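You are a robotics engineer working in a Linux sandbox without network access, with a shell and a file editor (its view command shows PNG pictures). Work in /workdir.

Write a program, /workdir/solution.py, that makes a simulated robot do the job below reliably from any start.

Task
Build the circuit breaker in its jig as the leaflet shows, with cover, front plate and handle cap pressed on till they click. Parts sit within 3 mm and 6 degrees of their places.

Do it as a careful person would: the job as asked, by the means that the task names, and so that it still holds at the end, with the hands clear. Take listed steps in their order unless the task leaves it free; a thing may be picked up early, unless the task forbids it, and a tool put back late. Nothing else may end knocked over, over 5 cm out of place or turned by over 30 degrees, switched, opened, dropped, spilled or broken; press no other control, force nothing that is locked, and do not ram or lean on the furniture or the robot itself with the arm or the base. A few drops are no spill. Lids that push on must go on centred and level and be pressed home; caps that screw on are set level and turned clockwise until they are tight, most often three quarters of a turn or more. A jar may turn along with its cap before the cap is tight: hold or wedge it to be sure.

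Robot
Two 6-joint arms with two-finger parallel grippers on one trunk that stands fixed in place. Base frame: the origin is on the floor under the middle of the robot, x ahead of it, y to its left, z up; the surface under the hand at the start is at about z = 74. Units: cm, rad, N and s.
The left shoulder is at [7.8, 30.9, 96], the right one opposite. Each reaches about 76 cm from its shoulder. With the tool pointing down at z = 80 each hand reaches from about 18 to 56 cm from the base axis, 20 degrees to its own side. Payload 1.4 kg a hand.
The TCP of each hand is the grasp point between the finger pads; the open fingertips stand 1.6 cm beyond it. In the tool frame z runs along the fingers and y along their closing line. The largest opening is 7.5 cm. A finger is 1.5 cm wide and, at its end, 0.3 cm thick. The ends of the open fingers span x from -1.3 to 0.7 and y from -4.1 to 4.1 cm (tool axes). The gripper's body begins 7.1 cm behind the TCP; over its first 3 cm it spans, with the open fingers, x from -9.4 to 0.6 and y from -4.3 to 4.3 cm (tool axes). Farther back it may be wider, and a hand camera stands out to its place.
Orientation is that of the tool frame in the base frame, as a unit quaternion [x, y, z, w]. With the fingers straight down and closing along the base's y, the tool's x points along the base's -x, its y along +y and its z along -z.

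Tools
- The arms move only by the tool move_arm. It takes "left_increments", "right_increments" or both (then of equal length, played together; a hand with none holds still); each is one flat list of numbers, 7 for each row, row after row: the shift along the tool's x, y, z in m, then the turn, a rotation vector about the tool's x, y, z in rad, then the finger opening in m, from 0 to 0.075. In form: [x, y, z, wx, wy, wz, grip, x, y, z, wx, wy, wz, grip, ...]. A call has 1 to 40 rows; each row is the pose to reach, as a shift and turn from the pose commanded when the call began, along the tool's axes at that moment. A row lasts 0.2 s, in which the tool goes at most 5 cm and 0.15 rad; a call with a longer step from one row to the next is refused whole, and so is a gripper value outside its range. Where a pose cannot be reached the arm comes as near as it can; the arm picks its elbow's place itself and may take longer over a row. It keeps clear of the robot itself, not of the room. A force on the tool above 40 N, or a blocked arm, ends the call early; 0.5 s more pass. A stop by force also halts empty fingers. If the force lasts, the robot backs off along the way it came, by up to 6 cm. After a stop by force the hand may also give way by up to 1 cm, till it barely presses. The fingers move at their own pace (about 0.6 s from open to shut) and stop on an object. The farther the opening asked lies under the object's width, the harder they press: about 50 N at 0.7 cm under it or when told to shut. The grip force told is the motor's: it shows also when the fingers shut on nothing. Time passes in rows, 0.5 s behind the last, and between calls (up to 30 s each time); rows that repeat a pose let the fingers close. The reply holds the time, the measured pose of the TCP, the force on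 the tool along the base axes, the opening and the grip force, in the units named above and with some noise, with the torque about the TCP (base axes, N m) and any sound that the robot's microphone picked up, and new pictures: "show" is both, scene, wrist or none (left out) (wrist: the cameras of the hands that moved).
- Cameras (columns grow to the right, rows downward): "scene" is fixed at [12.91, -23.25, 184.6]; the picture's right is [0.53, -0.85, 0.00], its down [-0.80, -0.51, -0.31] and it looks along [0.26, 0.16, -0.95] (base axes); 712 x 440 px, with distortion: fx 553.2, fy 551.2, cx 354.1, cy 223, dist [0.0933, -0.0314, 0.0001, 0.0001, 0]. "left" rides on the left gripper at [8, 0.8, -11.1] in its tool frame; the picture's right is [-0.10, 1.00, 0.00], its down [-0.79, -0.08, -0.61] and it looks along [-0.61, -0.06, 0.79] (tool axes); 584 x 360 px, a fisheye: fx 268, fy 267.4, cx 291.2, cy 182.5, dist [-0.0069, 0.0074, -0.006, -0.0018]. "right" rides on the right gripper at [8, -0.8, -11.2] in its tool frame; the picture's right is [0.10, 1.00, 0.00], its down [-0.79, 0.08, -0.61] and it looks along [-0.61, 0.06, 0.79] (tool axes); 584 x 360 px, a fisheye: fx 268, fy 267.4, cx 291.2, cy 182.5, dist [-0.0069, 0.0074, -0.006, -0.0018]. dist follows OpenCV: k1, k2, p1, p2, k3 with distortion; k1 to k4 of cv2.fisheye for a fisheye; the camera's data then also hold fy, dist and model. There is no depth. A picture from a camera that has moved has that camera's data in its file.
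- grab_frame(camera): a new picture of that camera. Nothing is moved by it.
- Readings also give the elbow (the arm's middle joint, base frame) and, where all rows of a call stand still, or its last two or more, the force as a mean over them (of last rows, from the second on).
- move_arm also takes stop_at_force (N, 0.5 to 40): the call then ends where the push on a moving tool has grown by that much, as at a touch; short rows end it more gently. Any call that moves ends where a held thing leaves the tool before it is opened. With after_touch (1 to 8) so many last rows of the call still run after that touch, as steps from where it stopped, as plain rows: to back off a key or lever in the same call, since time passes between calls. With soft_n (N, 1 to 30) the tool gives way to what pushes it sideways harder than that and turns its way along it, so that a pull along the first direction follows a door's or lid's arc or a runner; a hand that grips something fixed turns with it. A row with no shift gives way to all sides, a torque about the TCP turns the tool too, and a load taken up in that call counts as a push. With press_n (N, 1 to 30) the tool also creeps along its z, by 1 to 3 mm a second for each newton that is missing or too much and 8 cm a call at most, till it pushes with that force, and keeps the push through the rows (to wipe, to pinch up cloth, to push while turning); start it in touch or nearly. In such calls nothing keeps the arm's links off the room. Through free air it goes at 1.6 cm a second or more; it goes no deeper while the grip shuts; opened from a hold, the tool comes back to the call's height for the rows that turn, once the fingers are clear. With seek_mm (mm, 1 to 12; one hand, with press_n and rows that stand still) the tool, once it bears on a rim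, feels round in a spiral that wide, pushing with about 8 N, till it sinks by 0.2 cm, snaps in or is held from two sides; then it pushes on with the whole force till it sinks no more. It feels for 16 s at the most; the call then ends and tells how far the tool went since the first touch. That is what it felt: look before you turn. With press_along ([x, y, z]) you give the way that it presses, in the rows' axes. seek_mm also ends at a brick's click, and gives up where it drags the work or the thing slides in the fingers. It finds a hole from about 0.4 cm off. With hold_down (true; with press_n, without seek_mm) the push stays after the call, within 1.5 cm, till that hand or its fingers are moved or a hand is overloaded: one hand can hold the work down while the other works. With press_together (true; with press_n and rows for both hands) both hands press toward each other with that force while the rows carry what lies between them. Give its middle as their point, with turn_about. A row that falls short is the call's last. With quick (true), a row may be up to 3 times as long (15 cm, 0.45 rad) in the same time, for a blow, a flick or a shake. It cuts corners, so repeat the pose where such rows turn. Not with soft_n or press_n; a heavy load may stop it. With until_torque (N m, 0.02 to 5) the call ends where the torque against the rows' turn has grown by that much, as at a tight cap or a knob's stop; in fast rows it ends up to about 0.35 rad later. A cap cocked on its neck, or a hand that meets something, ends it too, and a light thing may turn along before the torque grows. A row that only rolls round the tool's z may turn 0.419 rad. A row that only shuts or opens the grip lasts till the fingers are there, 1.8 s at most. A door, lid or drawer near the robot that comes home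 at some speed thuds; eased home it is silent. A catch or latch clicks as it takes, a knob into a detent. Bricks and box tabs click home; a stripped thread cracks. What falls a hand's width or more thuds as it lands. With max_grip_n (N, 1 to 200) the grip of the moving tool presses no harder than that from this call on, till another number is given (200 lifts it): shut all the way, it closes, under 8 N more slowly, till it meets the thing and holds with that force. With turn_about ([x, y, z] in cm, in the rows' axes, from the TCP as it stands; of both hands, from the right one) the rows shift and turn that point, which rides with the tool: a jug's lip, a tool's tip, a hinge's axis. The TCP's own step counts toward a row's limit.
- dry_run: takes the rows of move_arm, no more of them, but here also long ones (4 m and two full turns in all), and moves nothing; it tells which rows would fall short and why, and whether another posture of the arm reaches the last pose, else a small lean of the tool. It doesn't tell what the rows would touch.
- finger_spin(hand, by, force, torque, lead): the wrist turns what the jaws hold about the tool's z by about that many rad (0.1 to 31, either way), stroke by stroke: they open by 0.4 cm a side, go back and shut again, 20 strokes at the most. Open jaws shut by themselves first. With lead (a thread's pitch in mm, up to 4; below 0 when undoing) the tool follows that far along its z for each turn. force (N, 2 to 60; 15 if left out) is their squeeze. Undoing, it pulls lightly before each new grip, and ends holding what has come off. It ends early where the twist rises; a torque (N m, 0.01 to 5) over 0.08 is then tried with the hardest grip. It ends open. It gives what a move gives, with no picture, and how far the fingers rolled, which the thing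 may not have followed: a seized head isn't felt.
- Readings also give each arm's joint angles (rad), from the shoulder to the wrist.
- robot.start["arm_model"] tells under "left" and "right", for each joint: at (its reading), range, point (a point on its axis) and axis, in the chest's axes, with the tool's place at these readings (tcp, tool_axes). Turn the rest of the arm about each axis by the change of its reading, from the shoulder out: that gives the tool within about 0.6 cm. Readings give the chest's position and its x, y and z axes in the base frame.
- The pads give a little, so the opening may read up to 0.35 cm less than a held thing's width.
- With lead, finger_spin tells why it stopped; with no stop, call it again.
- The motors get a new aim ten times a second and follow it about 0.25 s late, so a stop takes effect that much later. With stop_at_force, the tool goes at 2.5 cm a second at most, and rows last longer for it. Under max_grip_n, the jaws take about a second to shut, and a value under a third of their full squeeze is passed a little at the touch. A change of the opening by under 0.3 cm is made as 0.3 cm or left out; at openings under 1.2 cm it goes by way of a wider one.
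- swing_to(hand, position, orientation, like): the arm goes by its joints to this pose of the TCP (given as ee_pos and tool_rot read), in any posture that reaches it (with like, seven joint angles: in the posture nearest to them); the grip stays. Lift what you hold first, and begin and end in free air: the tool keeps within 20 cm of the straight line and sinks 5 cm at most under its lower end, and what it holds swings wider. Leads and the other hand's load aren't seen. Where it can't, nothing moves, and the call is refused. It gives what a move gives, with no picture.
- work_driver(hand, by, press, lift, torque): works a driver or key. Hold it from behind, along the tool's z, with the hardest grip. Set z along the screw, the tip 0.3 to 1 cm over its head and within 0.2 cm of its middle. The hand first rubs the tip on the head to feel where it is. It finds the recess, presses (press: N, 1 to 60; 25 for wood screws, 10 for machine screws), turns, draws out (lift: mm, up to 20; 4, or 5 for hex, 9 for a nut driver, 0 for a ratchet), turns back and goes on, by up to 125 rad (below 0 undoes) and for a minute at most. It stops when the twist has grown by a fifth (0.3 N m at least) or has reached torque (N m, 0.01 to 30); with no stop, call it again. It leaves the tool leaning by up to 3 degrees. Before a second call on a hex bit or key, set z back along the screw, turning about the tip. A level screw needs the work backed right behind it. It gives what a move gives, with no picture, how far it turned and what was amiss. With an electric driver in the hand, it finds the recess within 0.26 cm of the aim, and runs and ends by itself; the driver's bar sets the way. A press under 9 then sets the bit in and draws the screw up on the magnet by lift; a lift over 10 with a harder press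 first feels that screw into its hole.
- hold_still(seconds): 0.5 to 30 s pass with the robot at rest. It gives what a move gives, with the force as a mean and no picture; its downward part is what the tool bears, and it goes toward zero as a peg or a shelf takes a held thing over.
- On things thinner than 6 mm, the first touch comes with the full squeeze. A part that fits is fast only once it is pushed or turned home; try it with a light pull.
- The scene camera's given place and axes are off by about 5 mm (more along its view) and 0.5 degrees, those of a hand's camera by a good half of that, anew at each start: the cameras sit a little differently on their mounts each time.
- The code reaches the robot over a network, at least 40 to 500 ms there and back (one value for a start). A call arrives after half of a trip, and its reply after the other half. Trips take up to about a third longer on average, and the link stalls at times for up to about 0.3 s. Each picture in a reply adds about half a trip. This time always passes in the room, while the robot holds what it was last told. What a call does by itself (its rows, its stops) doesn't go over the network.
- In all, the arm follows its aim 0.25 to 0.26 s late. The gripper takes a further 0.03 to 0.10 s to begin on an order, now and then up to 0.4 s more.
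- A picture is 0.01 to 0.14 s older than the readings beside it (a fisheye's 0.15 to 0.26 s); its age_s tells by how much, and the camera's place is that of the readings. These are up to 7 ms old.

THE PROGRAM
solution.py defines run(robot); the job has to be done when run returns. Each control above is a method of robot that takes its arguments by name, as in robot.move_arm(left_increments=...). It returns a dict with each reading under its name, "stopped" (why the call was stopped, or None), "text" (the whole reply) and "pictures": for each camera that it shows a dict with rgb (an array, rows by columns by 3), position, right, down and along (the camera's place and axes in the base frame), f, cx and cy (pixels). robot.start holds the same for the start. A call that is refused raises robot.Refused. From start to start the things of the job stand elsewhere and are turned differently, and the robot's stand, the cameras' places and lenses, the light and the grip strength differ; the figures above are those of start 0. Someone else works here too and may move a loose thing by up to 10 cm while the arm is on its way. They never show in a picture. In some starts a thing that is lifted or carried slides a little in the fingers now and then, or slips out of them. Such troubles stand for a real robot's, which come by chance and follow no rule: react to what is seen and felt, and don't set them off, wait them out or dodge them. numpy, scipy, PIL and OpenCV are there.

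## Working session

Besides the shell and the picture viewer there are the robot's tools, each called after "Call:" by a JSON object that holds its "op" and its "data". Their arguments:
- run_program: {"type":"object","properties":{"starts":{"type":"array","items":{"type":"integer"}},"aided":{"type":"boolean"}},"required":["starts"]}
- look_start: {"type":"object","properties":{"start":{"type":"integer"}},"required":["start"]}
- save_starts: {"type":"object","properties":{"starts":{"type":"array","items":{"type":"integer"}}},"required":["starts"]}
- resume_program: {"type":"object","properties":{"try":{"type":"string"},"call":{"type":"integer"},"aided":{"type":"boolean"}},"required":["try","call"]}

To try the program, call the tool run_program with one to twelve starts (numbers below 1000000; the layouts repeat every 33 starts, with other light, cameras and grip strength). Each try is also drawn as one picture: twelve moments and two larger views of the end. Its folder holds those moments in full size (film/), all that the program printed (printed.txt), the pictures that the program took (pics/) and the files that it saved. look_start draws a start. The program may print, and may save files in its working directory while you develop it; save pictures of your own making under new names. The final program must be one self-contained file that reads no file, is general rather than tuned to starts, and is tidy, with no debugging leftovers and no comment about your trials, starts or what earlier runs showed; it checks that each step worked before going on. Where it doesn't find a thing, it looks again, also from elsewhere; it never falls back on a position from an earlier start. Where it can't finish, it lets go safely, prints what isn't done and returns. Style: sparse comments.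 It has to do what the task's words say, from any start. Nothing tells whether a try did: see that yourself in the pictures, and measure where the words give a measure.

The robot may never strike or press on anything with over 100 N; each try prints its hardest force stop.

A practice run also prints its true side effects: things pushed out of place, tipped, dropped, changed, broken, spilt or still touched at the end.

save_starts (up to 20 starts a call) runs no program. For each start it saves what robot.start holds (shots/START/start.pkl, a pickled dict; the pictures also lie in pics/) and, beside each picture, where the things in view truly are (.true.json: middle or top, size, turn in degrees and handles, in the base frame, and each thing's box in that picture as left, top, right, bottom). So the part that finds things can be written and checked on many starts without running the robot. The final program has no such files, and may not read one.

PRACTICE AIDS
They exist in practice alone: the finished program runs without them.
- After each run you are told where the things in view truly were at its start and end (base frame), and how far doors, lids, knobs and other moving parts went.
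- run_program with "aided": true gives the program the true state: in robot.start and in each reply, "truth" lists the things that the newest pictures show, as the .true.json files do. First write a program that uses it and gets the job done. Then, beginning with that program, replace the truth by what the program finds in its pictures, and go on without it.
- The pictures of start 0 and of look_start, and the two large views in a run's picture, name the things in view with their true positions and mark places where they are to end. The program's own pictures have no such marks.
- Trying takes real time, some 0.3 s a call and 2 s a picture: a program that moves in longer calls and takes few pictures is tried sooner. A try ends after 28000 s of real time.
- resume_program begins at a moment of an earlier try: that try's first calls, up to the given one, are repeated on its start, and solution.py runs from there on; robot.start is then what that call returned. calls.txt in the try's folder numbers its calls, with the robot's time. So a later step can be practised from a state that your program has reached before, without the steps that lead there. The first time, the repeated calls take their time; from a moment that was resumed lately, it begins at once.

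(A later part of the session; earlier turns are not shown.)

```bash
cd /workdir && cat src/a_base.py src/b_shape.py src/d_view.py
```

```text
import itertools

import cv2
import numpy as np
from scipy.spatial import ConvexHull
from scipy.spatial.transform import Rotation

EX, EY, EZ = np.eye(3)


# ---------------------------------------------------------------- geometry (cm, rad)

def skew(v):
    return np.array([[0, -v[2], v[1]], [v[2], 0, -v[0]], [-v[1], v[0], 0]])


def rot(v):
    angle = np.sqrt(np.dot(v, v))
    if angle < 1e-12:
        return np.eye(3)
    k = skew(np.asarray(v) / angle)
    return np.eye(3) + np.sin(angle) * k + (1 - np.cos(angle)) * k @ k


def rotvec(r):
    v = np.array([r[2, 1] - r[1, 2], r[0, 2] - r[2, 0], r[1, 0] - r[0, 1]]) / 2
    s, c = np.sqrt(v @ v), (r[0, 0] + r[1, 1] + r[2, 2] - 1) / 2
    if c < -0.99:
        return Rotation.from_matrix(r).as_rotvec()
    return v if s < 1e-9 else v * np.arctan2(s, c) / s


def pose(p=(0, 0, 0), r=None):
    t = np.eye(4)
    t[:3, 3] = p
    if r is not None:
        t[:3, :3] = r
    return t


def turn(axis, degrees):
    return pose(r=rot(axis * np.radians(degrees)))


def inv(t):
    return pose(-t[:3, :3].T @ t[:3, 3], t[:3, :3].T)


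def apply(t, points):
    return np.asarray(points, float) @ t[:3, :3].T + t[:3, 3]


def twist(d):
    return pose(d[:3], rot(d[3:]))


def untwist(t):
    return np.r_[t[:3, 3], rotvec(t[:3, :3])]


def shifted(t, d):
    return pose(t[:3, 3] + d, t[:3, :3])


def heading(t):
    return np.degrees(np.arctan2(t[1, 0] - t[0, 1], t[0, 0] + t[1, 1]))


def tilt(t):
    return np.degrees(np.arccos(np.clip(t[2, 2], -1, 1)))


def wrap(degrees):
    return (degrees + 180) % 360 - 180


def norm(v):
    return float(np.linalg.norm(v))


# ---------------------------------------------------------------- shapes

PAINT = {  # colour of an upper face and of a side face, with the mat as it is given here
    'mat': ((100, 160, 130), (100, 160, 130)), 'board': ((160, 100, 72), (85, 55, 38)),
    'black': ((68, 68, 70), (36, 38, 38)), 'hole': ((45, 46, 48), (25, 30, 28)),
    'steel': ((185, 188, 192), (120, 130, 126)), 'copper': ((195, 122, 72), (115, 80, 40)),
    'red': ((195, 62, 60), (130, 40, 36)), 'brown': ((150, 95, 62), (110, 72, 42)),
    'cream': ((205, 198, 178), (145, 148, 122)), 'white': ((215, 215, 215), (160, 172, 165)),
    'orange': ((235, 130, 70), (150, 85, 40)), 'blue': ((60, 115, 205), (30, 75, 140)),
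    'yellow': ((235, 210, 65), (165, 155, 35)), 'grey': ((150, 155, 165), (100, 108, 114)),
    'mirror': ((175, 178, 178), (105, 135, 115)), 'slate': ((84, 84, 88), (36, 40, 40)),
    'brass': ((175, 155, 65), (130, 120, 50)), 'stack': ((110, 112, 114), (85, 92, 90)),
    'finger': ((65, 66, 66), (60, 64, 62)),
}
PAINTS = list(PAINT)
TONES = np.array(list(PAINT.values()), np.float32)
FINGER = PAINTS.index('finger')


def box(paint, x0, x1, y0, y1, z0, z1):
    return paint, np.array(list(itertools.product((x0, x1), (y0, y1), (z0, z1))), float)


def patch(paint, x0, x1, y0, y1, z):
    return box(paint, x0, x1, y0, y1, z - 0.01, z + 0.01)


def peg(paint, centre, radius, length, axis=2, sides=8):
    a = (np.arange(sides) + 0.5) * 2 * np.pi / sides
    ring = [(radius * np.cos(t), radius * np.sin(t), h) for h in (0, length) for t in a]
    return paint, np.roll(np.array(ring), axis + 1, axis=1) + centre


def mirrored(solids, axis=1):
    return solids + [(paint, v * (1 - 2 * np.eye(3)[axis])) for paint, v in solids]


def spread(solids, offsets):
    return [(paint, v + o) for o in offsets for paint, v in solids]


class Shape:
    """A thing made of painted convex solids."""

    def __init__(self, solids, step=0.25):
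        planes, first, paints, ends, sides, points, base = [], [], [], [], [], [], 0
        for paint, v in solids:
            faces = []
            for eq in ConvexHull(v).equations:
                if not any(np.abs(eq - f).max() < 1e-6 for f in faces):
                    faces.append(eq)
            faces = np.array(faces)
            on = np.abs(v @ faces[:, :3].T + faces[:, 3]) < 1e-6
            size = np.ptp(v, axis=0)
            thin = int(np.argmin(size))
            for i, j in itertools.combinations(range(len(v)), 2):
                shared = np.flatnonzero(on[i] & on[j])
                doubled = size[thin] < 0.05 and min(v[i, thin], v[j, thin]) < v[:, thin].mean()
                if len(shared) == 2 and not doubled and paint != 'finger':
                    ends.append((base + i, base + j))
                    sides.append(shared + len(planes) if size[thin] >= 0.05 else (-1, -1))
            first.append(len(planes))
            planes += list(faces)
            paints += [PAINTS.index(paint)] * len(faces)
            points.append(v)
            base += len(v)
        self.solids, self.points = points, np.vstack(points)
        self.planes, self.first, self.paints = np.array(planes, np.float32), np.array(first), np.array(paints)
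        self.owner = np.searchsorted(self.first, np.arange(len(planes)), 'right') - 1
        self.lo, self.hi = self.points.min(0), self.points.max(0)
        self.centre, self.radius = (self.lo + self.hi) / 2, norm(self.hi - self.lo) / 2
        marks = []
        for (i, j), faces in zip(ends, sides):
            n = int(norm(self.points[i] - self.points[j]) / step + 0.4)
            marks += [(i, j, *faces, (k + 0.5) / n) for k in range(n)]
        marks = np.array(marks).reshape(-1, 5)
        self.ends, self.sides, self.share = marks[:, :2].astype(int), marks[:, 2:4].astype(int), marks[:, 4:]
        a, b = self.points[self.ends[:, 0]], self.points[self.ends[:, 1]]
        self.marks = a + (b - a) * self.share
        self.tangents = (b - a) / np.linalg.norm(b - a, axis=1, keepdims=True)

    def cast(self, origin, rays):
        """Distance to the first face along each ray (own frame), and that face."""
        gap = self.planes[:, :3] @ origin.astype(np.float32) + self.planes[:, 3]
        slope = self.planes[:, :3] @ rays.T.astype(np.float32)
        slope[np.abs(slope) < 1e-7] = 1e-7
        t = -gap[:, None] / slope
        entering = np.where(slope < 0, t, np.float32(-1e6))
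        enter = np.maximum.reduceat(entering, self.first)
        leave = np.minimum.reduceat(np.where(slope > 0, t, np.float32(1e6)), self.first)
        enter[(enter > leave) | (enter < 0)] = np.inf
        solid, each = enter.argmin(0), np.arange(len(rays))
        entering[self.owner[:, None] != solid] = -1e7
        return enter[solid, each], entering.argmax(0)


def cast(things, origin, rays):
    """Depth, paint, upward part of the normal and thing met by each ray; the mat where none is met."""
    n = len(rays)
    depth, paint, which = np.full(n, 1e4), np.zeros(n, int), np.full(n, -1)
    normal = np.tile(EZ, (n, 1))
    for k, (shape, t) in enumerate(things):
        to = apply(t, shape.centre) - origin
        near = np.flatnonzero(to @ to - np.maximum(rays @ to, 0) ** 2 < shape.radius ** 2)
        for part in np.array_split(near, len(near) // 2000 + 1) if len(near) else ():
            d, face = shape.cast(apply(inv(t), origin), rays[part] @ t[:3, :3])
            hit = d < depth[part]
            i, face = part[hit], face[hit]
            depth[i], paint[i], which[i] = d[hit], shape.paints[face], k
            normal[i] = shape.planes[face, :3] @ t[:3, :3].T
    return depth, paint, normal, which


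def tone(paint, normal):
    up = np.clip(normal[:, 2:], 0, 1)
    return TONES[paint, 0] * up + TONES[paint, 1] * (1 - up)


# ---------------------------------------------------------------- pictures

class View:
    """A picture with the place of its camera (columns: right, down, along)."""

    def __init__(self, picture):
        self.focal = np.array([picture['f'], picture['fy']], float)
        self.middle = np.array([picture['cx'], picture['cy']], float)
        self.dist, self.fisheye = np.array(picture['dist'], float), picture['model'] == 'fisheye'
        axes = np.array([picture['right'], picture['down'], picture['along']], float).T
        self.told = pose(picture['position'], Rotation.from_matrix(axes).as_matrix())
        self.place = self.told
        rgb = picture['rgb'].astype(np.float32)
        r, g, b = rgb[::3, ::3].reshape(-1, 3).T
        mat = (g > 1.2 * r) & (g > 1.05 * b) & (g > 50)
        gain = TONES[0, 0] / np.percentile(np.c_[r, g, b][mat], 60, axis=0) if mat.sum() > 200 else 1
        self.rgb = cv2.GaussianBlur((rgb * gain).astype(np.float32), (0, 0), 0.6)

    def bend(self, r):
        k = self.dist
        if self.fisheye:
            return r * (1 + r ** 2 * (k[0] + r ** 2 * (k[1] + r ** 2 * (k[2] + r ** 2 * k[3]))))
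        r = np.tan(np.minimum(r, 0.95))
        return r * (1 + r ** 2 * (k[0] + r ** 2 * (k[1] + r ** 2 * k[4])))

    def lens(self, p):
        side = np.maximum(np.hypot(p[:, 0], p[:, 1]), 1e-9)
        angle = np.minimum(np.arctan2(side, p[:, 2]), 1.45)
        return p[:, :2] * (self.bend(angle) / side)[:, None] * self.focal + self.middle

    def pixels(self, points):
        return self.lens(apply(inv(self.place), np.reshape(points, (-1, 3))))

    def rays(self, uv):
        d = (np.reshape(uv, (-1, 2)) - self.middle) / self.focal
        r = np.maximum(np.hypot(d[:, 0], d[:, 1]), 1e-9)
        angles = np.linspace(0, 1.45 if self.fisheye else 0.95, 600)
        a = np.interp(r, self.bend(angles), angles)
        return np.c_[d * (np.sin(a) / r)[:, None], np.cos(a)] @ self.place[:3, :3].T

    def inside(self, uv, margin=4):
        h, w = self.rgb.shape[:2]
        ok = (uv > margin).all(-1) & (uv[..., 0] < w - 1 - margin) & (uv[..., 1] < h - 1 - margin)
        return ok & (np.linalg.norm(uv - self.middle, axis=-1) < 282 - margin) if self.fisheye else ok

    def sample(self, uv, image=None):
        uv = uv.astype(np.float32)
        image = self.rgb if image is None else image
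        return cv2.remap(image, uv[..., 0], uv[..., 1], cv2.INTER_LINEAR, borderMode=cv2.BORDER_REPLICATE)


class Outline:
    """The edges of one of the things that a view should show, and the change of colour across them."""

    def __init__(self, view, things, k):
        shape, t = things[k]
        self.view, eye = view, view.place[:3, 3]
        facing = np.r_[shape.planes[:, :3] @ apply(inv(t), eye) + shape.planes[:, 3] > 0, True]
        i = np.flatnonzero(facing[shape.sides].any(1))
        points = apply(t, shape.marks[i])
        uv = view.pixels(points)
        along = (view.pixels(points + shape.tangents[i] @ t[:3, :3].T * 0.01) - uv) * 100
        length = np.linalg.norm(along, axis=1)
        far = np.linalg.norm(points - eye, axis=1)
        scale = view.focal[0] / far
        ok = view.inside(uv) & (length > 0.3 * scale)
        i, uv, far, length, along = i[ok], uv[ok], far[ok], length[ok], along[ok]
        across = along[:, ::-1] * (1, -1) / length[:, None]
        ok = cast(things, eye, view.rays(uv))[0] > far - 0.06
        i, uv, far, length, across = i[ok], uv[ok], far[ok], length[ok], across[ok]
        met = [cast(things, eye, view.rays(uv + across * s)) for s in (-1.3, 1.3, -3.5, 3.5)]
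        change = tone(*met[1][1:3]) - tone(*met[0][1:3])
        contrast = np.linalg.norm(change, axis=1)
        ok = (contrast > 30) & ((met[0][3] == k) | (met[1][3] == k))
        for depth, paint, _, _ in met:
            ok &= (paint != FINGER) | (depth > far)
        self.index, self.across = i[ok], across[ok]
        self.marks, self.contrast = shape.marks[self.index], contrast[ok]
        self.change = change[ok] / contrast[ok, None]
        self.weight = np.minimum(length[ok] / 12, 1)

    def measure(self, t, reach):
        """Offsets of the seen edges in pixels, their weights, and how they vary with a twist of the thing."""
        view, n = self.view, self.across
        if not len(n):
            return np.zeros(0), np.zeros(0), np.zeros((0, 6))
        local = inv(view.place) @ t
        p = apply(local, self.marks)
        uv = view.lens(p)
        s = np.arange(-reach - 1.5, reach + 1.6, 0.5)
        line = uv[:, None] + n[:, None] * s[:, None]
        along = n[:, None, ::-1] * (1.2, -1.2)
        profile = (view.sample(line) + view.sample(line + along) + view.sample(line - along)) / 3
        slope = profile[:, 4:] - profile[:, :-4]
        match = (slope * self.change[:, None]).sum(2)
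        match = match * np.clip(match / (np.linalg.norm(slope, axis=2) + 1e-6), 0, 1) ** 2
        mid, s = match[:, 1:-1], s[3:-3]
        peak = (mid >= match[:, :-2]) & (mid > match[:, 2:])
        fit = np.minimum(mid / self.contrast[:, None], 0.55) * np.exp(-0.5 * (s / reach) ** 2) * peak
        j, each = fit.argmax(1), np.arange(len(n))
        a, b, c = match[each, j], match[each, j + 1], match[each, j + 2]
        offset = s[j] + 0.25 * (a - c) / np.minimum(a - 2 * b + c, -1e-6)
        found = (fit[each, j] > 0.08) & (b > 9)
        weight = found * self.weight * np.clip(b / 35, 0, 1) ** 2
        grad = np.stack([((view.lens(p + local[:3, k] * 0.01) - uv) * n).sum(1) * 100 for k in range(3)], 1)
        self.found = found
        return np.where(found, offset, 0), weight, np.c_[grad, np.cross(self.marks, grad)]


def hues(rgb):
    v = np.log(np.maximum(rgb, 0) + 12)
    return np.stack([(v[..., 0] - v[..., 1]) / 0.13, (v[..., 2] - v[..., 1]) / 0.14, v[..., 1] / 0.28], -1)


HUES = hues(TONES)


def misfit(seen, paint, side):
    return np.log1p(np.minimum(((seen - HUES[paint, side]) ** 2).sum(-1), 30) / 2)


def search(view, shape, poses, reach, hidden=(), cells=22):
    """Slides the shape's likeness over the picture. Gives (share explained, pose) for each pose, best first."""
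    eye, centre = view.place[:3, 3], apply(poses[0], shape.centre)
    far = norm(centre - eye)
    ahead = (centre - eye) / far
    right = np.cross(ahead, view.place[:3, 1])
    right /= norm(right)
    axes = np.array([right, np.cross(ahead, right), ahead])
    cell = max(shape.radius / cells, far / view.focal[0])
    half, slack = int(shape.radius / cell) + 4, int(reach / cell) + 1
    u, v = np.meshgrid(*[np.arange(-half - slack, half + slack + 1) * cell] * 2)
    rays = np.stack([u, v, np.full_like(u, far)], -1) @ axes
    rays /= np.linalg.norm(rays, axis=2, keepdims=True)
    uv = view.pixels(eye + rays).reshape(*u.shape, 2)
    seen = hues(view.sample(uv))
    valid = view.inside(uv) & (cast(hidden, eye, rays.reshape(-1, 3))[0] > far).reshape(u.shape)
    as_mat = np.minimum(misfit(seen, 0, 0), misfit(seen + (0, 0, 1.2), 0, 0))
    other = np.minimum(as_mat, 1.6)
    gains, found, size = {}, [], 2 * half + 1
    middle = rays[slack:-slack, slack:-slack].reshape(-1, 3)
    for t in poses:
        _, paint, normal, which = cast([(shape, t)], eye, middle)
        code = np.where(which == 0, paint * 2 + (normal[:, 2] < 0.5), -1).reshape(size, size)
        body = (code >= 0).astype(np.uint8)
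        rim = cv2.dilate(body, np.ones((5, 5), np.uint8)) - body
        total = cv2.matchTemplate(((0.8 - other) * valid * 0.5).astype(np.float32), rim.astype(np.float32), cv2.TM_CCORR)
        for c in np.unique(code[code >= 0]):
            if c not in gains:
                gains[c] = ((other - misfit(seen, c // 2, c % 2)) * valid).astype(np.float32)
            total += cv2.matchTemplate(gains[c], (code == c).astype(np.float32), cv2.TM_CCORR)
        row, col = np.unravel_index(total.argmax(), total.shape)
        ray = rays[row + half, col + half]
        swing = pose(eye) @ pose(r=rot(np.cross(ahead, ray))) @ pose(-eye)
        found.append((total[row, col] / max(body.sum(), 1), swing @ t))
    return sorted(found, key=lambda f: -f[0])
```

```bash
cd /workdir && cat dev.py partm.py fitpart.py jigm.py
```

```text
import pickle,sys,os,glob,json,time
for f in sorted(glob.glob('/workdir/src/*.py')): exec(compile(open(f).read(),f,'exec'))
np.set_printoptions(precision=3,suppress=True,linewidth=170)
def load(run): return pickle.load(open(glob.glob(f'/workdir/runs/{run:03d}_*/log.pkl')[0],'rb'))
def pic(l): return list(l['pictures'].values())[0]
def start(i): return pickle.load(open(f'/workdir/shots/{i}/start.pkl','rb'))
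def save(name,im): cv2.imwrite(f'/workdir/v/{name}.png',np.clip(im,0,255).astype(np.uint8)[...,::-1])
def grid(ims,n):
    ims=list(ims)
    while len(ims)%n: ims.append(np.zeros_like(ims[0]))
    return np.vstack([np.hstack(ims[k:k+n]) for k in range(0,len(ims),n)])
def overlay(view,things,ks=None,c=None,w=160,size=460,gamma=.75,text='',reach=2):
    ks=range(len(things)) if ks is None else ks
    if c is None: c=view.pixels(apply(things[ks[0]][1],things[ks[0]][0].centre))[0]
    s=size/w;o=np.array(c)-w/2
    M=np.array([[s,0,-o[0]*s],[0,s,-o[1]*s]])
    im=cv2.warpAffine(view.rgb,M,(size,size),flags=cv2.INTER_CUBIC)
    im=np.ascontiguousarray((np.clip(im/255,0,1)**gamma*255).astype(np.uint8))
    for k in ks:
        if not len(things[k][0].marks): continue
        ol=Outline(view,things,k);off,wt,_=ol.measure(things[k][1],reach)
        uv=(view.pixels(apply(things[k][1],ol.marks))-o)*s
        for u,f,ww in zip(uv,off,wt):
            cv2.circle(im,(int(u[0]*16),int(u[1]*16)),16,(255,0,255) if ww==0 or abs(f)>1 else (0,255,255),-1,cv2.LINE_AA,4)
    cv2.putText(im,str(text),(3,14),0,.5,(255,255,0),1)
    return im
from ba import *
def G(p): return type('P',(),p)
def lug(g,x0,x1,out):
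    xc=(x0+x1)/2
    return [box('steel',x0,x1,-g.ly,g.ly,g.sz,g.lz),peg('grey',(xc,0,g.lz),g.sr,g.st-g.lz,sides=10),peg('hole',(xc,0,g.st-.01),g.hr,.02,sides=6),peg('hole',((x1 if out>0 else x0)-.01,0,g.wz),g.wr,.02,axis=0,sides=10)]
def fixed(p):
    g=G(p)
    return [box('copper',g.x0,g.x1,-g.sy,g.sy,0,g.sz),box('steel',g.p0,g.p1,-g.py,g.py,g.sz,g.pz)]+lug(g,g.l0,g.l1,1)
def split(p):
    g=G(p)
    return mirrored([box('red',g.x0,g.x1,g.ci,g.hy,0,g.h),box('steel',g.f,g.nx,g.ny,g.ci,g.t-.1,g.t),box('stack',g.f,g.nx,g.ny,g.ci,g.lo,g.t-.1)])+[box('red',g.b,g.x1,-g.ci,g.ci,0,g.h),box('steel',g.nx,g.b,-g.ci,g.ci,g.t-.1,g.t),box('stack',g.nx,g.b,-g.ci,g.ci,g.lo,g.t-.1)]
def trip(p):
    g=G(p)
    return mirrored([box('brown',g.b0,g.b1,g.wi,g.hy,0,g.h)])+[box('steel',g.b0,g.b1,-g.wi,g.wi,g.h-g.tt,g.h),peg('blue',(g.dx,0,g.h),g.dr,g.dh,sides=10),box('brown',g.b1-.2,g.b1,-g.wi,g.wi,0,g.sill),box('copper',g.x0,g.b0+.3,-g.sy,g.sy,0,g.sz)]+lug(g,g.l0,g.l1,-1)
def cross(p):
    g=G(p)
    pole=[box('cream',g.x0,g.x1,-g.by,g.by,g.z0,g.h),patch('copper',g.t0,g.t1,-g.ty,g.ty,g.h),('copper',np.array([(x,y,z+d) for x,z in ((g.x1,g.a0),(g.tip,g.a1)) for y in (-g.ay,g.ay) for d in (0,-g.at)]))]
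    return spread(pole,[(0,k*g.pitch,0) for k in (-1,0,1)])+[box('cream',g.s0,g.s1,-g.hy,g.hy,g.sz0,g.sz1)]
def toggle(p):
    g=G(p)
    return mirrored([box('mirror',g.x0,g.n0,g.wi,g.hy,0,g.h),box('mirror',g.n1,g.x1,g.wi,g.hy,0,g.h),box('mirror',g.n0,g.n1,g.wi,g.hy,g.nz,g.h),box('hole',g.s0,g.s1,g.si,g.so,g.sz-.6,g.sz)])+\
      [box('mirror',g.l0,g.l1,-g.ly,g.ly,g.h-.5,g.top),box('steel',g.k0,g.k1,-g.ky,g.ky,g.kz-.3,g.kz),box('brass',g.p0-.15,g.p0+.15,-g.wi,g.wi,g.pz-.3,g.pz),box('brass',g.p1-.15,g.p1+.15,-g.wi,g.wi,g.pz-.3,g.pz)]
def block(paint):
    return lambda p:[box(paint,-p['x'],p['x'],-p['y'],p['y'],0,p['z'])]
def plate(p):
    g=G(p)
    return mirrored([box('slate',g.x0,g.x1,g.wy,g.hy,0,g.h)])+[box('slate',g.x0,g.w0,-g.wy,g.wy,0,g.h),box('slate',g.w1,g.x1,-g.wy,g.wy,0,g.h),patch('orange',g.o0,g.o1,-g.oy,g.oy,g.h)]
def cover(p):
    g=G(p)
    s=[box('white',-g.hx,g.p0,-g.hy,g.hy,g.z0,g.h),box('white',g.p1,g.hx,-g.hy,g.hy,g.z0,g.h),box('black',g.e0,g.i0,-g.ey,g.ey,g.h,g.top),box('black',g.i1,g.e1,-g.ey,g.ey,g.h,g.top),patch('orange',g.o0,g.o1,g.oa,g.ob,g.h)]
    s+=mirrored([box('white',g.p0,g.p1,g.po,g.hy,g.z0,g.h),box('white',g.p0,g.p1,g.iy,g.pi,g.z0,g.h),box('grey',g.p0,g.p1,g.pi,g.po,g.pz-.1,g.pz),box('black',g.i0,g.i1,g.iy,g.ey,g.h,g.top)])
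    s+=spread([patch('hole',-g.vw,g.vw,-g.vy,g.vy,g.h)],[(g.v0+k*g.vd,j*g.pitch,0) for k in range(4) for j in (-1,0,1)])
    return s
def blade(p):
    g=G(p)
    return [box('grey',g.x0,g.x1,-g.bt,g.bt,0,g.h),box('grey',g.x1,g.x2,-g.t,g.t,0,g.h)]
def rack(p):
    g=G(p);s=[box('blue',-g.rx,g.rx,-g.ry,g.ry,0,g.rz)]+mirrored([peg('steel',(g.bx,0,g.rz),.67,.08,sides=12),peg('hole',(g.bx,0,g.rz),.48,.54,sides=6)],0)
    one=[(c,apply(turn(EZ,90),v)+(0,0,g.rz)) for c,v in blade(p)]+mirrored([box('blue',g.ci,g.co,g.c0,g.c1,g.rz,g.cz)],0)
    return s+spread(one,[(k*2.6,0,0) for k in (-1.5,-.5,.5,1.5)])
LUG=dict(ly=1,sz=.3,lz=3.2,sr=.55,st=3.4,hr=.28,wz=1.6,wr=.65,sy=.9)
M=dict(
 fixed=(fixed,dict(LUG,x0=-2.75,x1=2.75,p0=-2.65,p1=-2.05,py=.3,pz=.45,l0=1.15,l1=2.75),('x0','x1')),
 split=(split,dict(x0=-1.3,x1=1.3,ci=1.35,hy=1.5,h=4.,f=-1.29,nx=-.1,ny=.6,t=3.95,lo=.5,b=1.15),('x1','hy','h','lo')),
 trip=(trip,dict(LUG,b0=-.55,b1=2.45,wi=1.33,hy=1.5,h=4.2,tt=.2,dx=1.3,dr=.5,dh=.2,sill=1.2,x0=-2.45,l0=-2.45,l1=-.85),('b1','l0')),
 cross=(cross,dict(x0=-2.65,x1=-.65,by=1.,z0=0,h=2.6,t0=-2.4,t1=-.8,ty=.28,a0=1.3,a1=.7,tip=2.65,ay=.3,at=.5,pitch=3.4,s0=-2.2,s1=-1.1,hy=4.9,sz0=.5,sz1=1.6),('x0','pitch','z0')),
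 toggle=(toggle,dict(x0=-2.1,x1=2.1,n0=-.7,n1=.7,nz=2.,wi=1.3,hy=1.5,h=4.6,s0=-1.7,s1=1.7,si=.45,so=1.1,sz=4.3,l0=-.3,l1=.3,ly=.3,top=7.5,k0=-1.9,k1=1.9,ky=.4,kz=4.6,p0=-1.8,p1=1.8,pz=4.2),('hy','top','x0')),
 shunt=(block('blue'),dict(x=1.5,y=1.1,z=2.2),('x',)),alarm=(block('yellow'),dict(x=1.5,y=1.1,z=2.2),('x',)),
 cap=(block('red'),dict(x=1.,y=1.,z=1.2),('y',)),
 plate=(plate,dict(x0=-2.8,x1=2.8,hy=5.1,h=.9,wy=1.7,w0=-1.9,w1=1.9,o0=-2.75,o1=-2.15,oy=5.),('x0','hy')),
 cover=(cover,dict(hx=6.5,hy=5.25,z0=.6,h=3.8,p0=-1.6,p1=1.6,po=4.6,pi=2.2,pz=2.4,e0=-1.7,e1=1.7,ey=1.5,i0=-1.1,i1=1.1,iy=.6,top=5.3,o0=-5.9,o1=-3.6,oa=1.5,ob=4.7,vw=.12,vy=1.1,v0=3.6,vd=.65,pitch=3.4),('hy','z0')),
 rack=(rack,dict(rx=6.6,ry=2.2,rz=.5,bx=5.7,x0=-2.75,x1=-2.15,x2=2.75,bt=.25,t=.13,h=5.6,ci=.2,co=.5,c0=-1.6,c1=1.6,cz=2.),('rz',)),
)
from partm import *
from xlib import Kin
import json
st=start(37);L=load(8);F=Shape(fingers(7.5))
OFF=dict(right=[-0.77,0.94,-1.5,2.08,-0.59,-2.04],left=[2.11,-3.17,5.66,-6.15,2.15,-1.84])
POS=dict(trip=[(49.9,-28.2,28)],shunt=[(57.9,-30.4,60)],alarm=[(53.7,-44.8,144)],plate=[(30.5,-39.5,None)],cover=[(38.5,-23,None)],fixed=[(32.7,38,149),(57,39.4,-152)],split=[(45.6,38.3,177)],rack=[(45,29,-90)],cap=[(29.5,30,None)],cross=[(33.7,21,-8)],toggle=[(44.6,13.6,72)])
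def gather(n,P):
    sh=Shape(M[n][0](P),.2);obs=[]
    for l in L:
        if l['tag']!=n: continue
        h=list(l['pictures'])[0];v=View(pic(l));K=Kin(st,h);tool=tool_of(l,h);q=l['q'][h]
        D=pose(*K.fk(q+np.radians(OFF[h]))[:2])@inv(pose(*K.fk(q)[:2]));v.place=D@v.told
        x,y,yaw=min(POS[n],key=lambda p:norm(tool[:2,3]-p[:2]))
        Ts=[pose((x,y,74))@turn(EZ,a) for a in ([yaw+90] if yaw is not None else range(0,360,8))]
        oth=[(F,D@tool)];s,T=search(v,sh,Ts,2.5,oth)[0]
        T0=pose(T[:3,3],turn(EZ,heading(T))[:3,:3])
        T,sc=refine(v,[(sh,T0)]+oth,0,(6,5,4,3),sig=(1,1,1,.02,.02,.1))
        obs.append(dict(view=v,T=T,T0=T0,sig=(1,1,1,.02,.02,.1),others=oth,h=h,q=q,tool=tool,s=s,world=Ts[0] if yaw is not None else None))
    print(n,[round(float(o['s']),2) for o in obs],[int(heading(o['T'])) for o in obs])
    return obs
def run(n,rounds=(5,4,3,3,2,2)):
    b,P,fix=M[n];obs=gather(n,P)
    P=bundle(b,P,obs,[k for k in P if k not in fix],rounds=rounds,step=.15,sigP=.2)
    for o in obs:o.pop('ol')
    pickle.dump((P,obs),open(f'/workdir/fit_{n}.pkl','wb'))
    sh=Shape(b(P),.2)
    return [overlay(o['view'],[(sh,o['T'])]+o['others'],[0],w=sh.radius*2.1*268/norm(apply(o['T'],sh.centre)-o['view'].place[:3,3]),size=370) for o in [obs[int(k)] for k in np.linspace(0,len(obs)-1,5)]]
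if __name__=='__main__':
    save('a',grid([i for n in sys.argv[1:] for i in run(n)],5))
from dev import *
JP=dict(px=9.46,py=8.32,pz=.84,bx=7.9,by=7.3,br=.68,bh=.5,wh=.1,hr=.45,hx=8.27,hy=5.25,top=3.64,wall=.27,floor=1.36,cx=9.11,cy=6.12,gap=.03,ci=6.79,cj=3.89,cz=2.08,c1=-5.61,c2=-3.4,cw=.8,dv=1.7,dw=.08,end=1.98,ew=.25,n0=.7,nz=2.37,
 s0=7.04,s1=7.2,si=.33,so=.48,r0=2.1,r1=2.35,rz=1.7,rail=1.05,railz=1.55,rl=.48,ra=-6.2,rb=-2.8,rc=3.25,rd=6.22,re=2.28)
def jig(p):
    g=type('P',(),p)
    s=[box('board',-g.px,g.px,-g.py,g.py,0,g.pz),box('black',-g.hx+.01,g.hx-.01,-g.hy+.01,g.hy-.01,g.pz,g.floor)]
    s+=mirrored(mirrored([peg('steel',(g.bx,g.by,g.pz),g.br,g.wh,sides=12),peg('hole',(g.bx,g.by,g.pz),g.hr,g.bh,sides=6),
        box('steel',g.ci,g.cx,g.hy+g.gap,g.cy,g.pz,g.cz),box('steel',g.hx+g.gap,g.cx,g.cj,g.hy+g.gap,g.pz,g.cz),
        box('black',g.n0,g.s0-.1,g.dv-g.dw,g.dv+g.dw,g.floor,g.top),box('black',g.s0,g.s1,g.dv-g.so,g.dv+g.so,g.floor,g.top),
        box('black',g.s1,g.hx,g.dv-g.so,g.dv-g.si,g.floor,g.top),box('black',g.s1,g.hx,g.dv+g.si,g.dv+g.so,g.floor,g.top),
        box('black',g.re-.07,g.re+.07,4.6,g.hy-g.wall,g.floor,g.top)]),0)
    s+=mirrored([box('black',-g.hx,g.hx,g.hy-g.wall,g.hy,g.pz,g.top),box('black',-g.n0,g.n0,g.dv-g.dw,g.dv+g.dw,g.floor,g.nz)])
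    for x in (g.ra,g.rb,g.rc,g.rd): s+=mirrored([box('black',x-.07,x+.07,g.dv-g.rl,g.dv+g.rl,g.floor,g.top),box('black',x-.07,x+.07,3*g.dv-g.rl,g.hy-g.wall,g.floor,g.top)])
    s+=mirrored([box('black',g.hx-g.ew,g.hx,-g.hy+g.wall,g.hy-g.wall,g.pz,g.end)],0)
    s+=[box('black',g.r0,g.r1,-g.hy+g.wall,g.hy-g.wall,g.floor,g.rz)]
    s+=spread([patch('board',g.c1,g.c2,-g.cw,g.cw,g.floor)],[(0,-2*g.dv,0),(0,0,0),(0,2*g.dv,0)])
    return s
def fingers(opening):
    tip=[(x,y,1.6) for x in (-.9,.7) for y in (0,.3)]
    mid=[(x,y,-2.5) for x in (-4,.7) for y in (0,1.3)]
    root=[(x,y,-6.0) for x in (-9.4,.7) for y in (0,3.0)]
    f=[('finger',np.array(tip+mid,float)),('finger',np.array(mid+root,float))]
    return mirrored(spread(f,[(0,opening/2,0)]))+[box('finger',-9.4,.8,-7,7,-11,-6)]
def tool_of(l,h): return pose(*l['pose'][h])
```

```bash
cd /workdir && cat ba.py xlib.py fkfit.py; sed -n 79,98p solution.py
```

```text
from jigm import *
def refine(view,things,k,reaches=(8,5,3,2),sig=(2,2,2,.1,.1,.1),T0=None):
    things=list(things);sh,T=things[k];T0=T if T0 is None else T0;W=np.diag(1/np.array(sig)**2)
    for n,r in enumerate(reaches):
        if n%2==0: things[k]=(sh,T);ol=Outline(view,things,k)
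        off,w,J=ol.measure(T,r);d=np.zeros(6);e0=untwist(inv(T0)@T)
        for it in range(6):
            e=off-J@d;ww=w/(1+(e/(r*(.6 if it<2 else .25)))**2)**2/(r*.5)**2
            d=np.linalg.solve(J.T@(ww[:,None]*J)+W,J.T@(ww*off)-W@e0)
        T=T@twist(d)
    off,w,J=ol.measure(T,2)
    return T,float(((np.abs(off)<1)*(w>0)*ol.weight).sum()/max(ol.weight.sum(),1))
def bundle(build,P,obs,free,rounds=(4,3,2,2),step=.3,sigP=.3,sig=(2,2,2,.1,.1,.1),sigs={}):
    """obs: list of dict(view,T,others); returns new P"""
    P=dict(P);P0=dict(P)
    for r in rounds:
        sh=Shape(build(P),step);D=[]
        for n in free:
            Q=dict(P);Q[n]+=1e-3;dv=(np.vstack([v for _,v in build(Q)])-sh.points)/1e-3
            D.append(dv[sh.ends[:,0]]*(1-sh.share)+dv[sh.ends[:,1]]*sh.share)
        D=np.array(D).reshape(len(free),len(sh.marks),3);M=[]
        for o in obs:
            ol=Outline(o['view'],[(sh,o['T'])]+o['others'],0);off,w,J=ol.measure(o['T'],r)
            M.append((off,w,J,np.einsum('pnk,nk->np',D[:,ol.index],J[:,:3])));o['ol']=ol
        dp=np.zeros(len(free));ds=[np.zeros(6) for o in obs]
        sp=np.array([sigs.get(n,sigP) for n in free])
        for it in range(6):
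            A=np.diag(1/sp**2);b=-np.array([P[n]-P0[n] for n in free])/sp**2;K=[]
            for (off,w,J,G),d,o in zip(M,ds,obs):
                e=off-J@d-G@dp;ww=w/(1+(e/(r*(.6 if it<2 else .3)))**2)**2
                W=np.diag(1/np.array(o.get('sig',sig))**2);e0=untwist(inv(o['T0'])@o['T']) if 'T0' in o else np.zeros(6)
                H=np.linalg.inv(J.T@(ww[:,None]*J)+W);B=J.T@(ww[:,None]*G);g=J.T@(ww*off)-W@e0
                A+=G.T@(ww[:,None]*G)-B.T@H@B;b+=G.T@(ww*off)-B.T@H@g;K.append((H,B,g));o['cov']=H
            dp=np.linalg.solve(A,b);ds=[H@(g-B@dp) for H,B,g in K]
        for n,x in zip(free,dp): P[n]+=x
        for o,d in zip(obs,ds): o['T']=o['T']@twist(d)
        es=[(off-J@d-G@dp)[w>0] for (off,w,J,G),d in zip(M,ds)]
        for o,e,m in zip(obs,es,M): o['score']=(np.abs(e)<1).sum()/max(len(m[0]),1)
        print('reach',r,'median',np.median(np.abs(np.concatenate(es))).round(3),'inl',np.mean([o['score'] for o in obs]).round(2))
    sd=np.sqrt(np.diag(np.linalg.inv(A)))
    print(', '.join(f"{n}={P[n]:.2f}"+('?' if s>.04 else '') for n,s in zip(free,sd)))
    return P
def fuse(obs,shape,origin,u,v,nu,nv,s,tol=.25,gain=1,gamma=1,ticks=True,minn=1):
    """median picture of the plane origin+a*u+b*v (object frame), a along columns, b along rows"""
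    A,B=np.meshgrid(np.arange(int(nu*s))/s,np.arange(int(nv*s))/s)
    X=np.array(origin)+A[...,None]*u+B[...,None]*v;acc=np.zeros(A.shape+(3,));W=np.zeros(A.shape)
    st=4
    for o in obs:
        vw=o['view'];eye=vw.place[:3,3];Xw=apply(o['T'],X.reshape(-1,3));uv=vw.pixels(Xw).reshape(A.shape+(2,))
        im=cv2.remap(vw.rgb,*uv.astype(np.float32).transpose(2,0,1),cv2.INTER_CUBIC)
        Xs=Xw.reshape(X.shape)[::st,::st];d=Xs.reshape(-1,3)-eye;r=np.linalg.norm(d,axis=1);d/=r[:,None]
        dep=cast([(shape,o['T'])]+o['others'],eye,d)[0]
        n=o['T'][:3,:3]@np.cross(v,u)
        w=((dep>r-tol)*np.maximum(-d@n,0)**2*(20/r)**4).reshape(Xs.shape[:2])
        w=cv2.resize(w,A.shape[::-1])*vw.inside(uv)
        acc+=im*w[...,None];W+=w
    im=(acc/np.maximum(W,1e-6)[...,None]).astype(np.float32)
    im=im+1.2*(im-cv2.GaussianBlur(im,(0,0),s*.08))
    im=np.ascontiguousarray((np.clip(im*gain/255,0,1)**gamma*255).astype(np.uint8))
    if ticks:
        a0=np.dot(origin,u);b0=np.dot(origin,v)
        for k in range(int(np.ceil(a0)),int(a0+nu)+1):
            x=int((k-a0)*s);cv2.line(im,(x,0),(x,10),(255,255,0));cv2.putText(im,str(int(k*u.sum())),(x+2,20),0,.45,(255,255,0))
            for m in range(int(np.ceil(b0)),int(b0+nv)+1): cv2.circle(im,(x,int((m-b0)*s)),1,(0,255,255),-1)
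        for k in range(int(np.ceil(b0)),int(b0+nv)+1):
            y=int((k-b0)*s);cv2.line(im,(0,y),(10,y),(255,255,0));cv2.putText(im,str(int(k*v.sum())),(12,y+4),0,.45,(255,255,0))
    return im
import numpy as np, pickle
from scipy.spatial.transform import Rotation as Rot
DOWN=np.diag([-1.,1,-1])
CAMP={'left':np.array([8,.8,-11.1]),'right':np.array([8,-.8,-11.2])}
def Rz(d): return Rot.from_euler('z',d,degrees=True).as_matrix()
def Ry(d): return Rot.from_euler('y',d,degrees=True).as_matrix()
def Rx(d): return Rot.from_euler('x',d,degrees=True).as_matrix()
def expm(v):
    a=np.linalg.norm(v)
    if a<1e-12: return np.eye(3)
    x,y,z=v/a;K=np.array([[0,-z,y],[z,0,-x],[-y,x,0]])
    return np.eye(3)+np.sin(a)*K+(1-np.cos(a))*K@K
def logm(R): return Rot.from_matrix(R).as_rotvec()
class Kin:
    def __init__(s,st,h):
        m=st['arm_model'][h];s.J=J=[0,1,3,4,5,6];c=np.array(st['chest position'])
        s.q0=np.array(m['at'])[J];s.rng=np.array(m['range'])[J];s.pt=np.array(m['point'])[J]+c;s.ax=np.array(m['axis'])[J]
        s.ax/=np.linalg.norm(s.ax,axis=1)[:,None]
        s.p=np.array(m['tcp'])+c;s.R=Rot.from_matrix(np.array(m['tool_axes']).T).as_matrix()
    def fk(s,q):
        R=np.eye(3);t=np.zeros(3);P=[];A=[]
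        for k in range(6):
            P.append(R@s.pt[k]+t);A.append(R@s.ax[k])
            E=expm(s.ax[k]*(q[k]-s.q0[k]));t=R@(s.pt[k]-E@s.pt[k])+t;R=R@E
        p=R@s.p+t;P=np.array(P);A=np.array(A)
        return p,R@s.R,np.vstack([np.cross(A,p-P).T,A.T*20])
    def ik(s,p,R,q=None,margin=.03):
        q=s.q0.copy() if q is None else q.copy()
        for _ in range(40):
            p1,R1,J=s.fk(q);e=np.r_[p-p1,20*logm(R@R1.T)]
            if np.linalg.norm(e)<.01: break
            d=np.linalg.solve(J.T@J+.3*np.eye(6),J.T@e);d*=min(1,.4/np.abs(d).max())
            q=np.clip(q+d,s.rng[:,0]+margin,s.rng[:,1]-margin)
        return q,np.linalg.norm(e)
class X:
    def __init__(s,robot):
        s.r=robot;s.last=robot.start;s.log=[];s.g={'left':7.5,'right':7.5};s.k={h:Kin(robot.start,h) for h in CAMP}
    def pose(s,h): return np.array(s.last[h+'_ee_pos']),Rot.from_quat(s.last[h+'_tool_rot']).as_matrix()
    def q(s,h): return np.array(s.last[h+'_joint angles'])[[0,1,3,4,5,6]]
    def solve(s,h,p,R):
        q0=s.q(h);q0[5]=0;q0[4]=1.57
        best=(None,9)
        for r in (0,1.5,-1.5):
            q0[5]=r;c=s.k[h].ik(np.array(p,float),R,q0)
            if c[1]<best[1]: best=c
            if best[1]<.05: break
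        return best
    def go(s,h,p,R,g=None,show='none',v=4,w=.12,hold=2,tag='',joint=True,**kw):
        p=np.array(p,float)
        q1,e=s.solve(h,p,R)
        if e>.1: print(tag,'unreachable',p,e);return None
        p0,R0=s.pose(h)
        if g is not None: s.g[h]=g
        q0=s.q(h)
        d=R0.T@(p-p0);rv=logm(R0.T@R)
        n=int(min(40-hold,max(1,np.ceil(np.linalg.norm(d)/v*1.2),np.ceil(np.abs(q1-q0).max()/w*1.3),np.ceil(np.linalg.norm(rv)/w))))
        rows=[]
        for k in list(range(1,n+1))+[n]*hold:
            if joint and n>2:
                pk,Rk,_=s.k[h].fk(q0+(q1-q0)*k/n)
                if k==n: pk,Rk=p,R
                rows+=[*(R0.T@(pk-p0)/100),*logm(R0.T@Rk),s.g[h]/100]
            else: rows+=[*(d*k/n/100),*(rv*k/n),s.g[h]/100]
        a={h+'_increments':[float(x) for x in rows]}
        if show!='none': a['show']=show
        s.last=s.r.move_arm(**a,**kw)
        p1,R1=s.pose(h)
        print(tag,h,np.round(p,2),'err',np.round(p1-p,2),np.round(np.degrees(logm(R1@R.T)),1),s.last[h+'_wrist_force'],s.last[h+'_opening'],s.last['stopped'],np.round(s.q(h),2))
        return s.last
    def snap(s,c,tag=''):
        r=s.r.grab_frame(camera=c);r['tag']=tag;r['pose']={h:s.pose(h) for h in CAMP};r['q']={h:s.q(h) for h in CAMP};r['open']={h:s.last[h+'_opening'] for h in CAMP};s.log.append(r);return r
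    def dump(s): pickle.dump(s.log,open('log.pkl','wb'))
    def lookpose(s,h,target,dist,yaw,pitch,off=25):
        R=Rz(yaw)@Ry(-pitch)@DOWN
        a=R@np.array([-np.sin(np.radians(off)),0,np.cos(np.radians(off))])
        return np.array(target)-a*dist-R@CAMP[h],R
    def look(s,h,target,dist,yaw,pitch,tag='',off=25):
        if s.go(h,*s.lookpose(h,target,dist,yaw,pitch,off),tag=tag): return s.snap(h,tag)
from ba import *
from xlib import Kin
from scipy.optimize import least_squares
P,obs=pickle.load(open('/workdir/jigfit.pkl','rb'))
st=start(37)
def torque(K,q):
    # gravity moments of unit masses at elbow, wrist and hand about each joint
    R=np.eye(3);t=np.zeros(3);Pt=[];A=[]
    for k in range(6):
        Pt.append(R@K.pt[k]+t);A.append(R@K.ax[k]);E=rot(K.ax[k]*(q[k]-K.q0[k]));t=R@(K.pt[k]-E@K.pt[k])+t;R=R@E
    tcp=R@K.p+t;hand=tcp+R@K.R@np.array([-4,0,-12])
    ms=[(2,Pt[2],1.),(3,Pt[3],.8),(6,hand,1.)]
    return np.array([sum(m*A[j]@np.cross(c-Pt[j],(0,0,-9.81))/100 for n,c,m in ms if n>j) for j in range(6)])
for mode in ('off','off+mount','off+mount+sag','off+mount+sag+base'):
  print(mode)
  for h in ('right','left'):
    O=[o for o in obs if o['h']==h];K=Kin(st,h)
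    for o in O:
        o['rel']=inv(o['T'])@o['view'].told;o['mount']=inv(o['tool'])@o['view'].told
        q,e=K.ik(o['tool'][:3,3],o['tool'][:3,:3],o['q'],0);o['qq']=q;o['tau']=torque(K,q)
    def res(x,pr=True):
        out=[]
        for o in O:
            q=o['qq']+x[:6]+(o['tau']*x[13:19] if 'sag' in mode else 0)
            p,R,_=K.fk(q);p0,R0,_=K.fk(o['qq']);T=pose(p,R)@inv(pose(p0,R0))@o['tool']
            C=T@o['mount']@(twist(x[6:12]) if 'mount' in mode else np.eye(4))
            rel=o['rel'].copy();rel[:3,3]*=1+x[12]
            Jg=pose((45,-5,74))@(twist(x[19:25]) if 'base' in mode else np.eye(4))
            a=Jg@rel@inv(o['mount']);b=C@inv(o['mount'])
            out.append(np.r_[a[:3,3]-b[:3,3],rotvec(a[:3,:3]@b[:3,:3].T)*15])
        out=np.array(out)
        return np.r_[out.ravel()/.05,x/np.r_[[.1]*6,[.3]*3,[.01]*3,.02,[.01]*6,[.5]*3,[.01]*3]] if pr else out
    x=least_squares(res,np.zeros(25)).x;r=res(x,False)
    print(h,'rms',r[:,:3].std(0),np.degrees(r[:,3:].std(0)/15),'\n  off',np.degrees(x[:6]).round(2),'mount',x[6:9],np.degrees(x[9:12]).round(2),'scale',x[12].round(4),'\n  sag',np.degrees(x[13:19]).round(2),'base',x[19:22],np.degrees(x[22:]).round(2))
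    if 'base' in mode:
        dq=np.array([np.linalg.solve(K.fk(o['qq'])[2],np.r_[e[:3],e[3:]/15*20]) for o,e in zip(O,r)]);print('  joint res',np.degrees(dq).std(0))
def run(robot):
    x=X(robot)
    T={'right':[('trip',49.9,-28.2,76.5,82),('shunt',57.9,-30.4,75.5,82),('alarm',53.7,-44.8,75.5,79),('plate',30.5,-39.5,75,80),('cover',38.5,-23,77,84)],
       'left':[('fixed',32.7,38,75.5,81),('split',45.6,38.3,76.3,83),('rack',45,29,77,84),('cap',29.5,30,75,80),('cross',33.7,21,75.5,81),('toggle',44.6,13.6,78,85),('fixed',57,39.4,75.5,81)]}
    x.go('left',[28,40,97],DOWN)
    for h in T:
        b=np.array([6,30 if h=='left' else -30])
        for i,(n,*c,zmin) in enumerate(T[h]):
            az=np.degrees(np.arctan2(*(np.array(c[:2])-b)[::-1]))
            ys=[-112,-70,-25,25,70,112]
            for y in (ys if i%2==0 else ys[::-1]):
                for pitch,off in ((-8,20),(25,25)):
                    for d in np.arange(14,30,.5):
                        p,R=x.lookpose(h,c,d,az+y,pitch,off=off)
                        if p[2]>zmin: break
                    if x.solve(h,p,R)[1]<.05:
                        x.go(h,p,R,tag=n,hold=3);x.snap(h,n)
            p,R=x.pose(h);x.go(h,[p[0],p[1],max(p[2],87)],R)
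        x.go(h,[30,1.3*b[1],96],DOWN)
    x.dump()
```

```bash
cd /workdir && time python3 fitpart.py toggle cover plate 2>&1 | tail -40
```

```text
toggle [0.67, 0.65, 0.56, 0.6, 0.86, 0.52, 0.88, 0.53, 0.79] [161, 160, 161, 161, 161, 161, 161, 162, 161]
reach 5 median 0.233 inl 0.84
reach 4 median 0.175 inl 0.89
reach 3 median 0.167 inl 0.9
reach 3 median 0.168 inl 0.9
reach 2 median 0.159 inl 0.89
reach 2 median 0.159 inl 0.89
x1=2.18, n0=-0.46?, n1=0.88?, nz=2.00?, wi=1.22, h=4.58, s0=-1.70, s1=1.85, si=0.41, so=1.22, sz=4.59, l0=-0.16, l1=0.50, ly=0.35, k0=-2.06, k1=2.07, ky=0.41, kz=4.60, p0=-1.88, p1=1.99, pz=4.39?
cover [1.01, 1.0, 0.91, 1.04, 1.02, 1.14, 0.97, 0.96, 0.77, 0.95] [-17, -17, -17, -17, -17, -17, -18, -17, -18, -17]
reach 5 median 0.144 inl 0.83
reach 4 median 0.137 inl 0.83
reach 3 median 0.122 inl 0.83
reach 3 median 0.121 inl 0.83
reach 2 median 0.109 inl 0.83
reach 2 median 0.108 inl 0.83
hx=6.30, h=3.38, p0=-1.56, p1=1.56, po=4.56, pi=2.25, pz=3.37, e0=-1.78, e1=1.77, ey=1.68, i0=-1.21, i1=1.20, iy=0.79, top=4.88, o0=-5.79, o1=-3.30, oa=1.37, ob=4.40, vw=0.12, vy=1.09, v0=3.80, vd=0.60, pitch=3.40
plate [0.19, 0.74, 0.39, 0.28, 0.47, 0.8, 0.52, 0.34, 0.46, 0.97] [-89, 0, 1, 1, 1, 0, 0, 0, 0, 0]
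reach 5 median 0.153 inl 0.65
reach 4 median 0.146 inl 0.71
reach 3 median 0.135 inl 0.71
reach 3 median 0.134 inl 0.71
reach 2 median 0.122 inl 0.71
reach 2 median 0.119 inl 0.71
x1=2.64, h=1.38, wy=1.80, w0=-2.15, w1=1.80, o0=-2.80, o1=-2.16, oy=4.95
real	0m8.552s
user	0m14.010s
sys	0m0.176s
```

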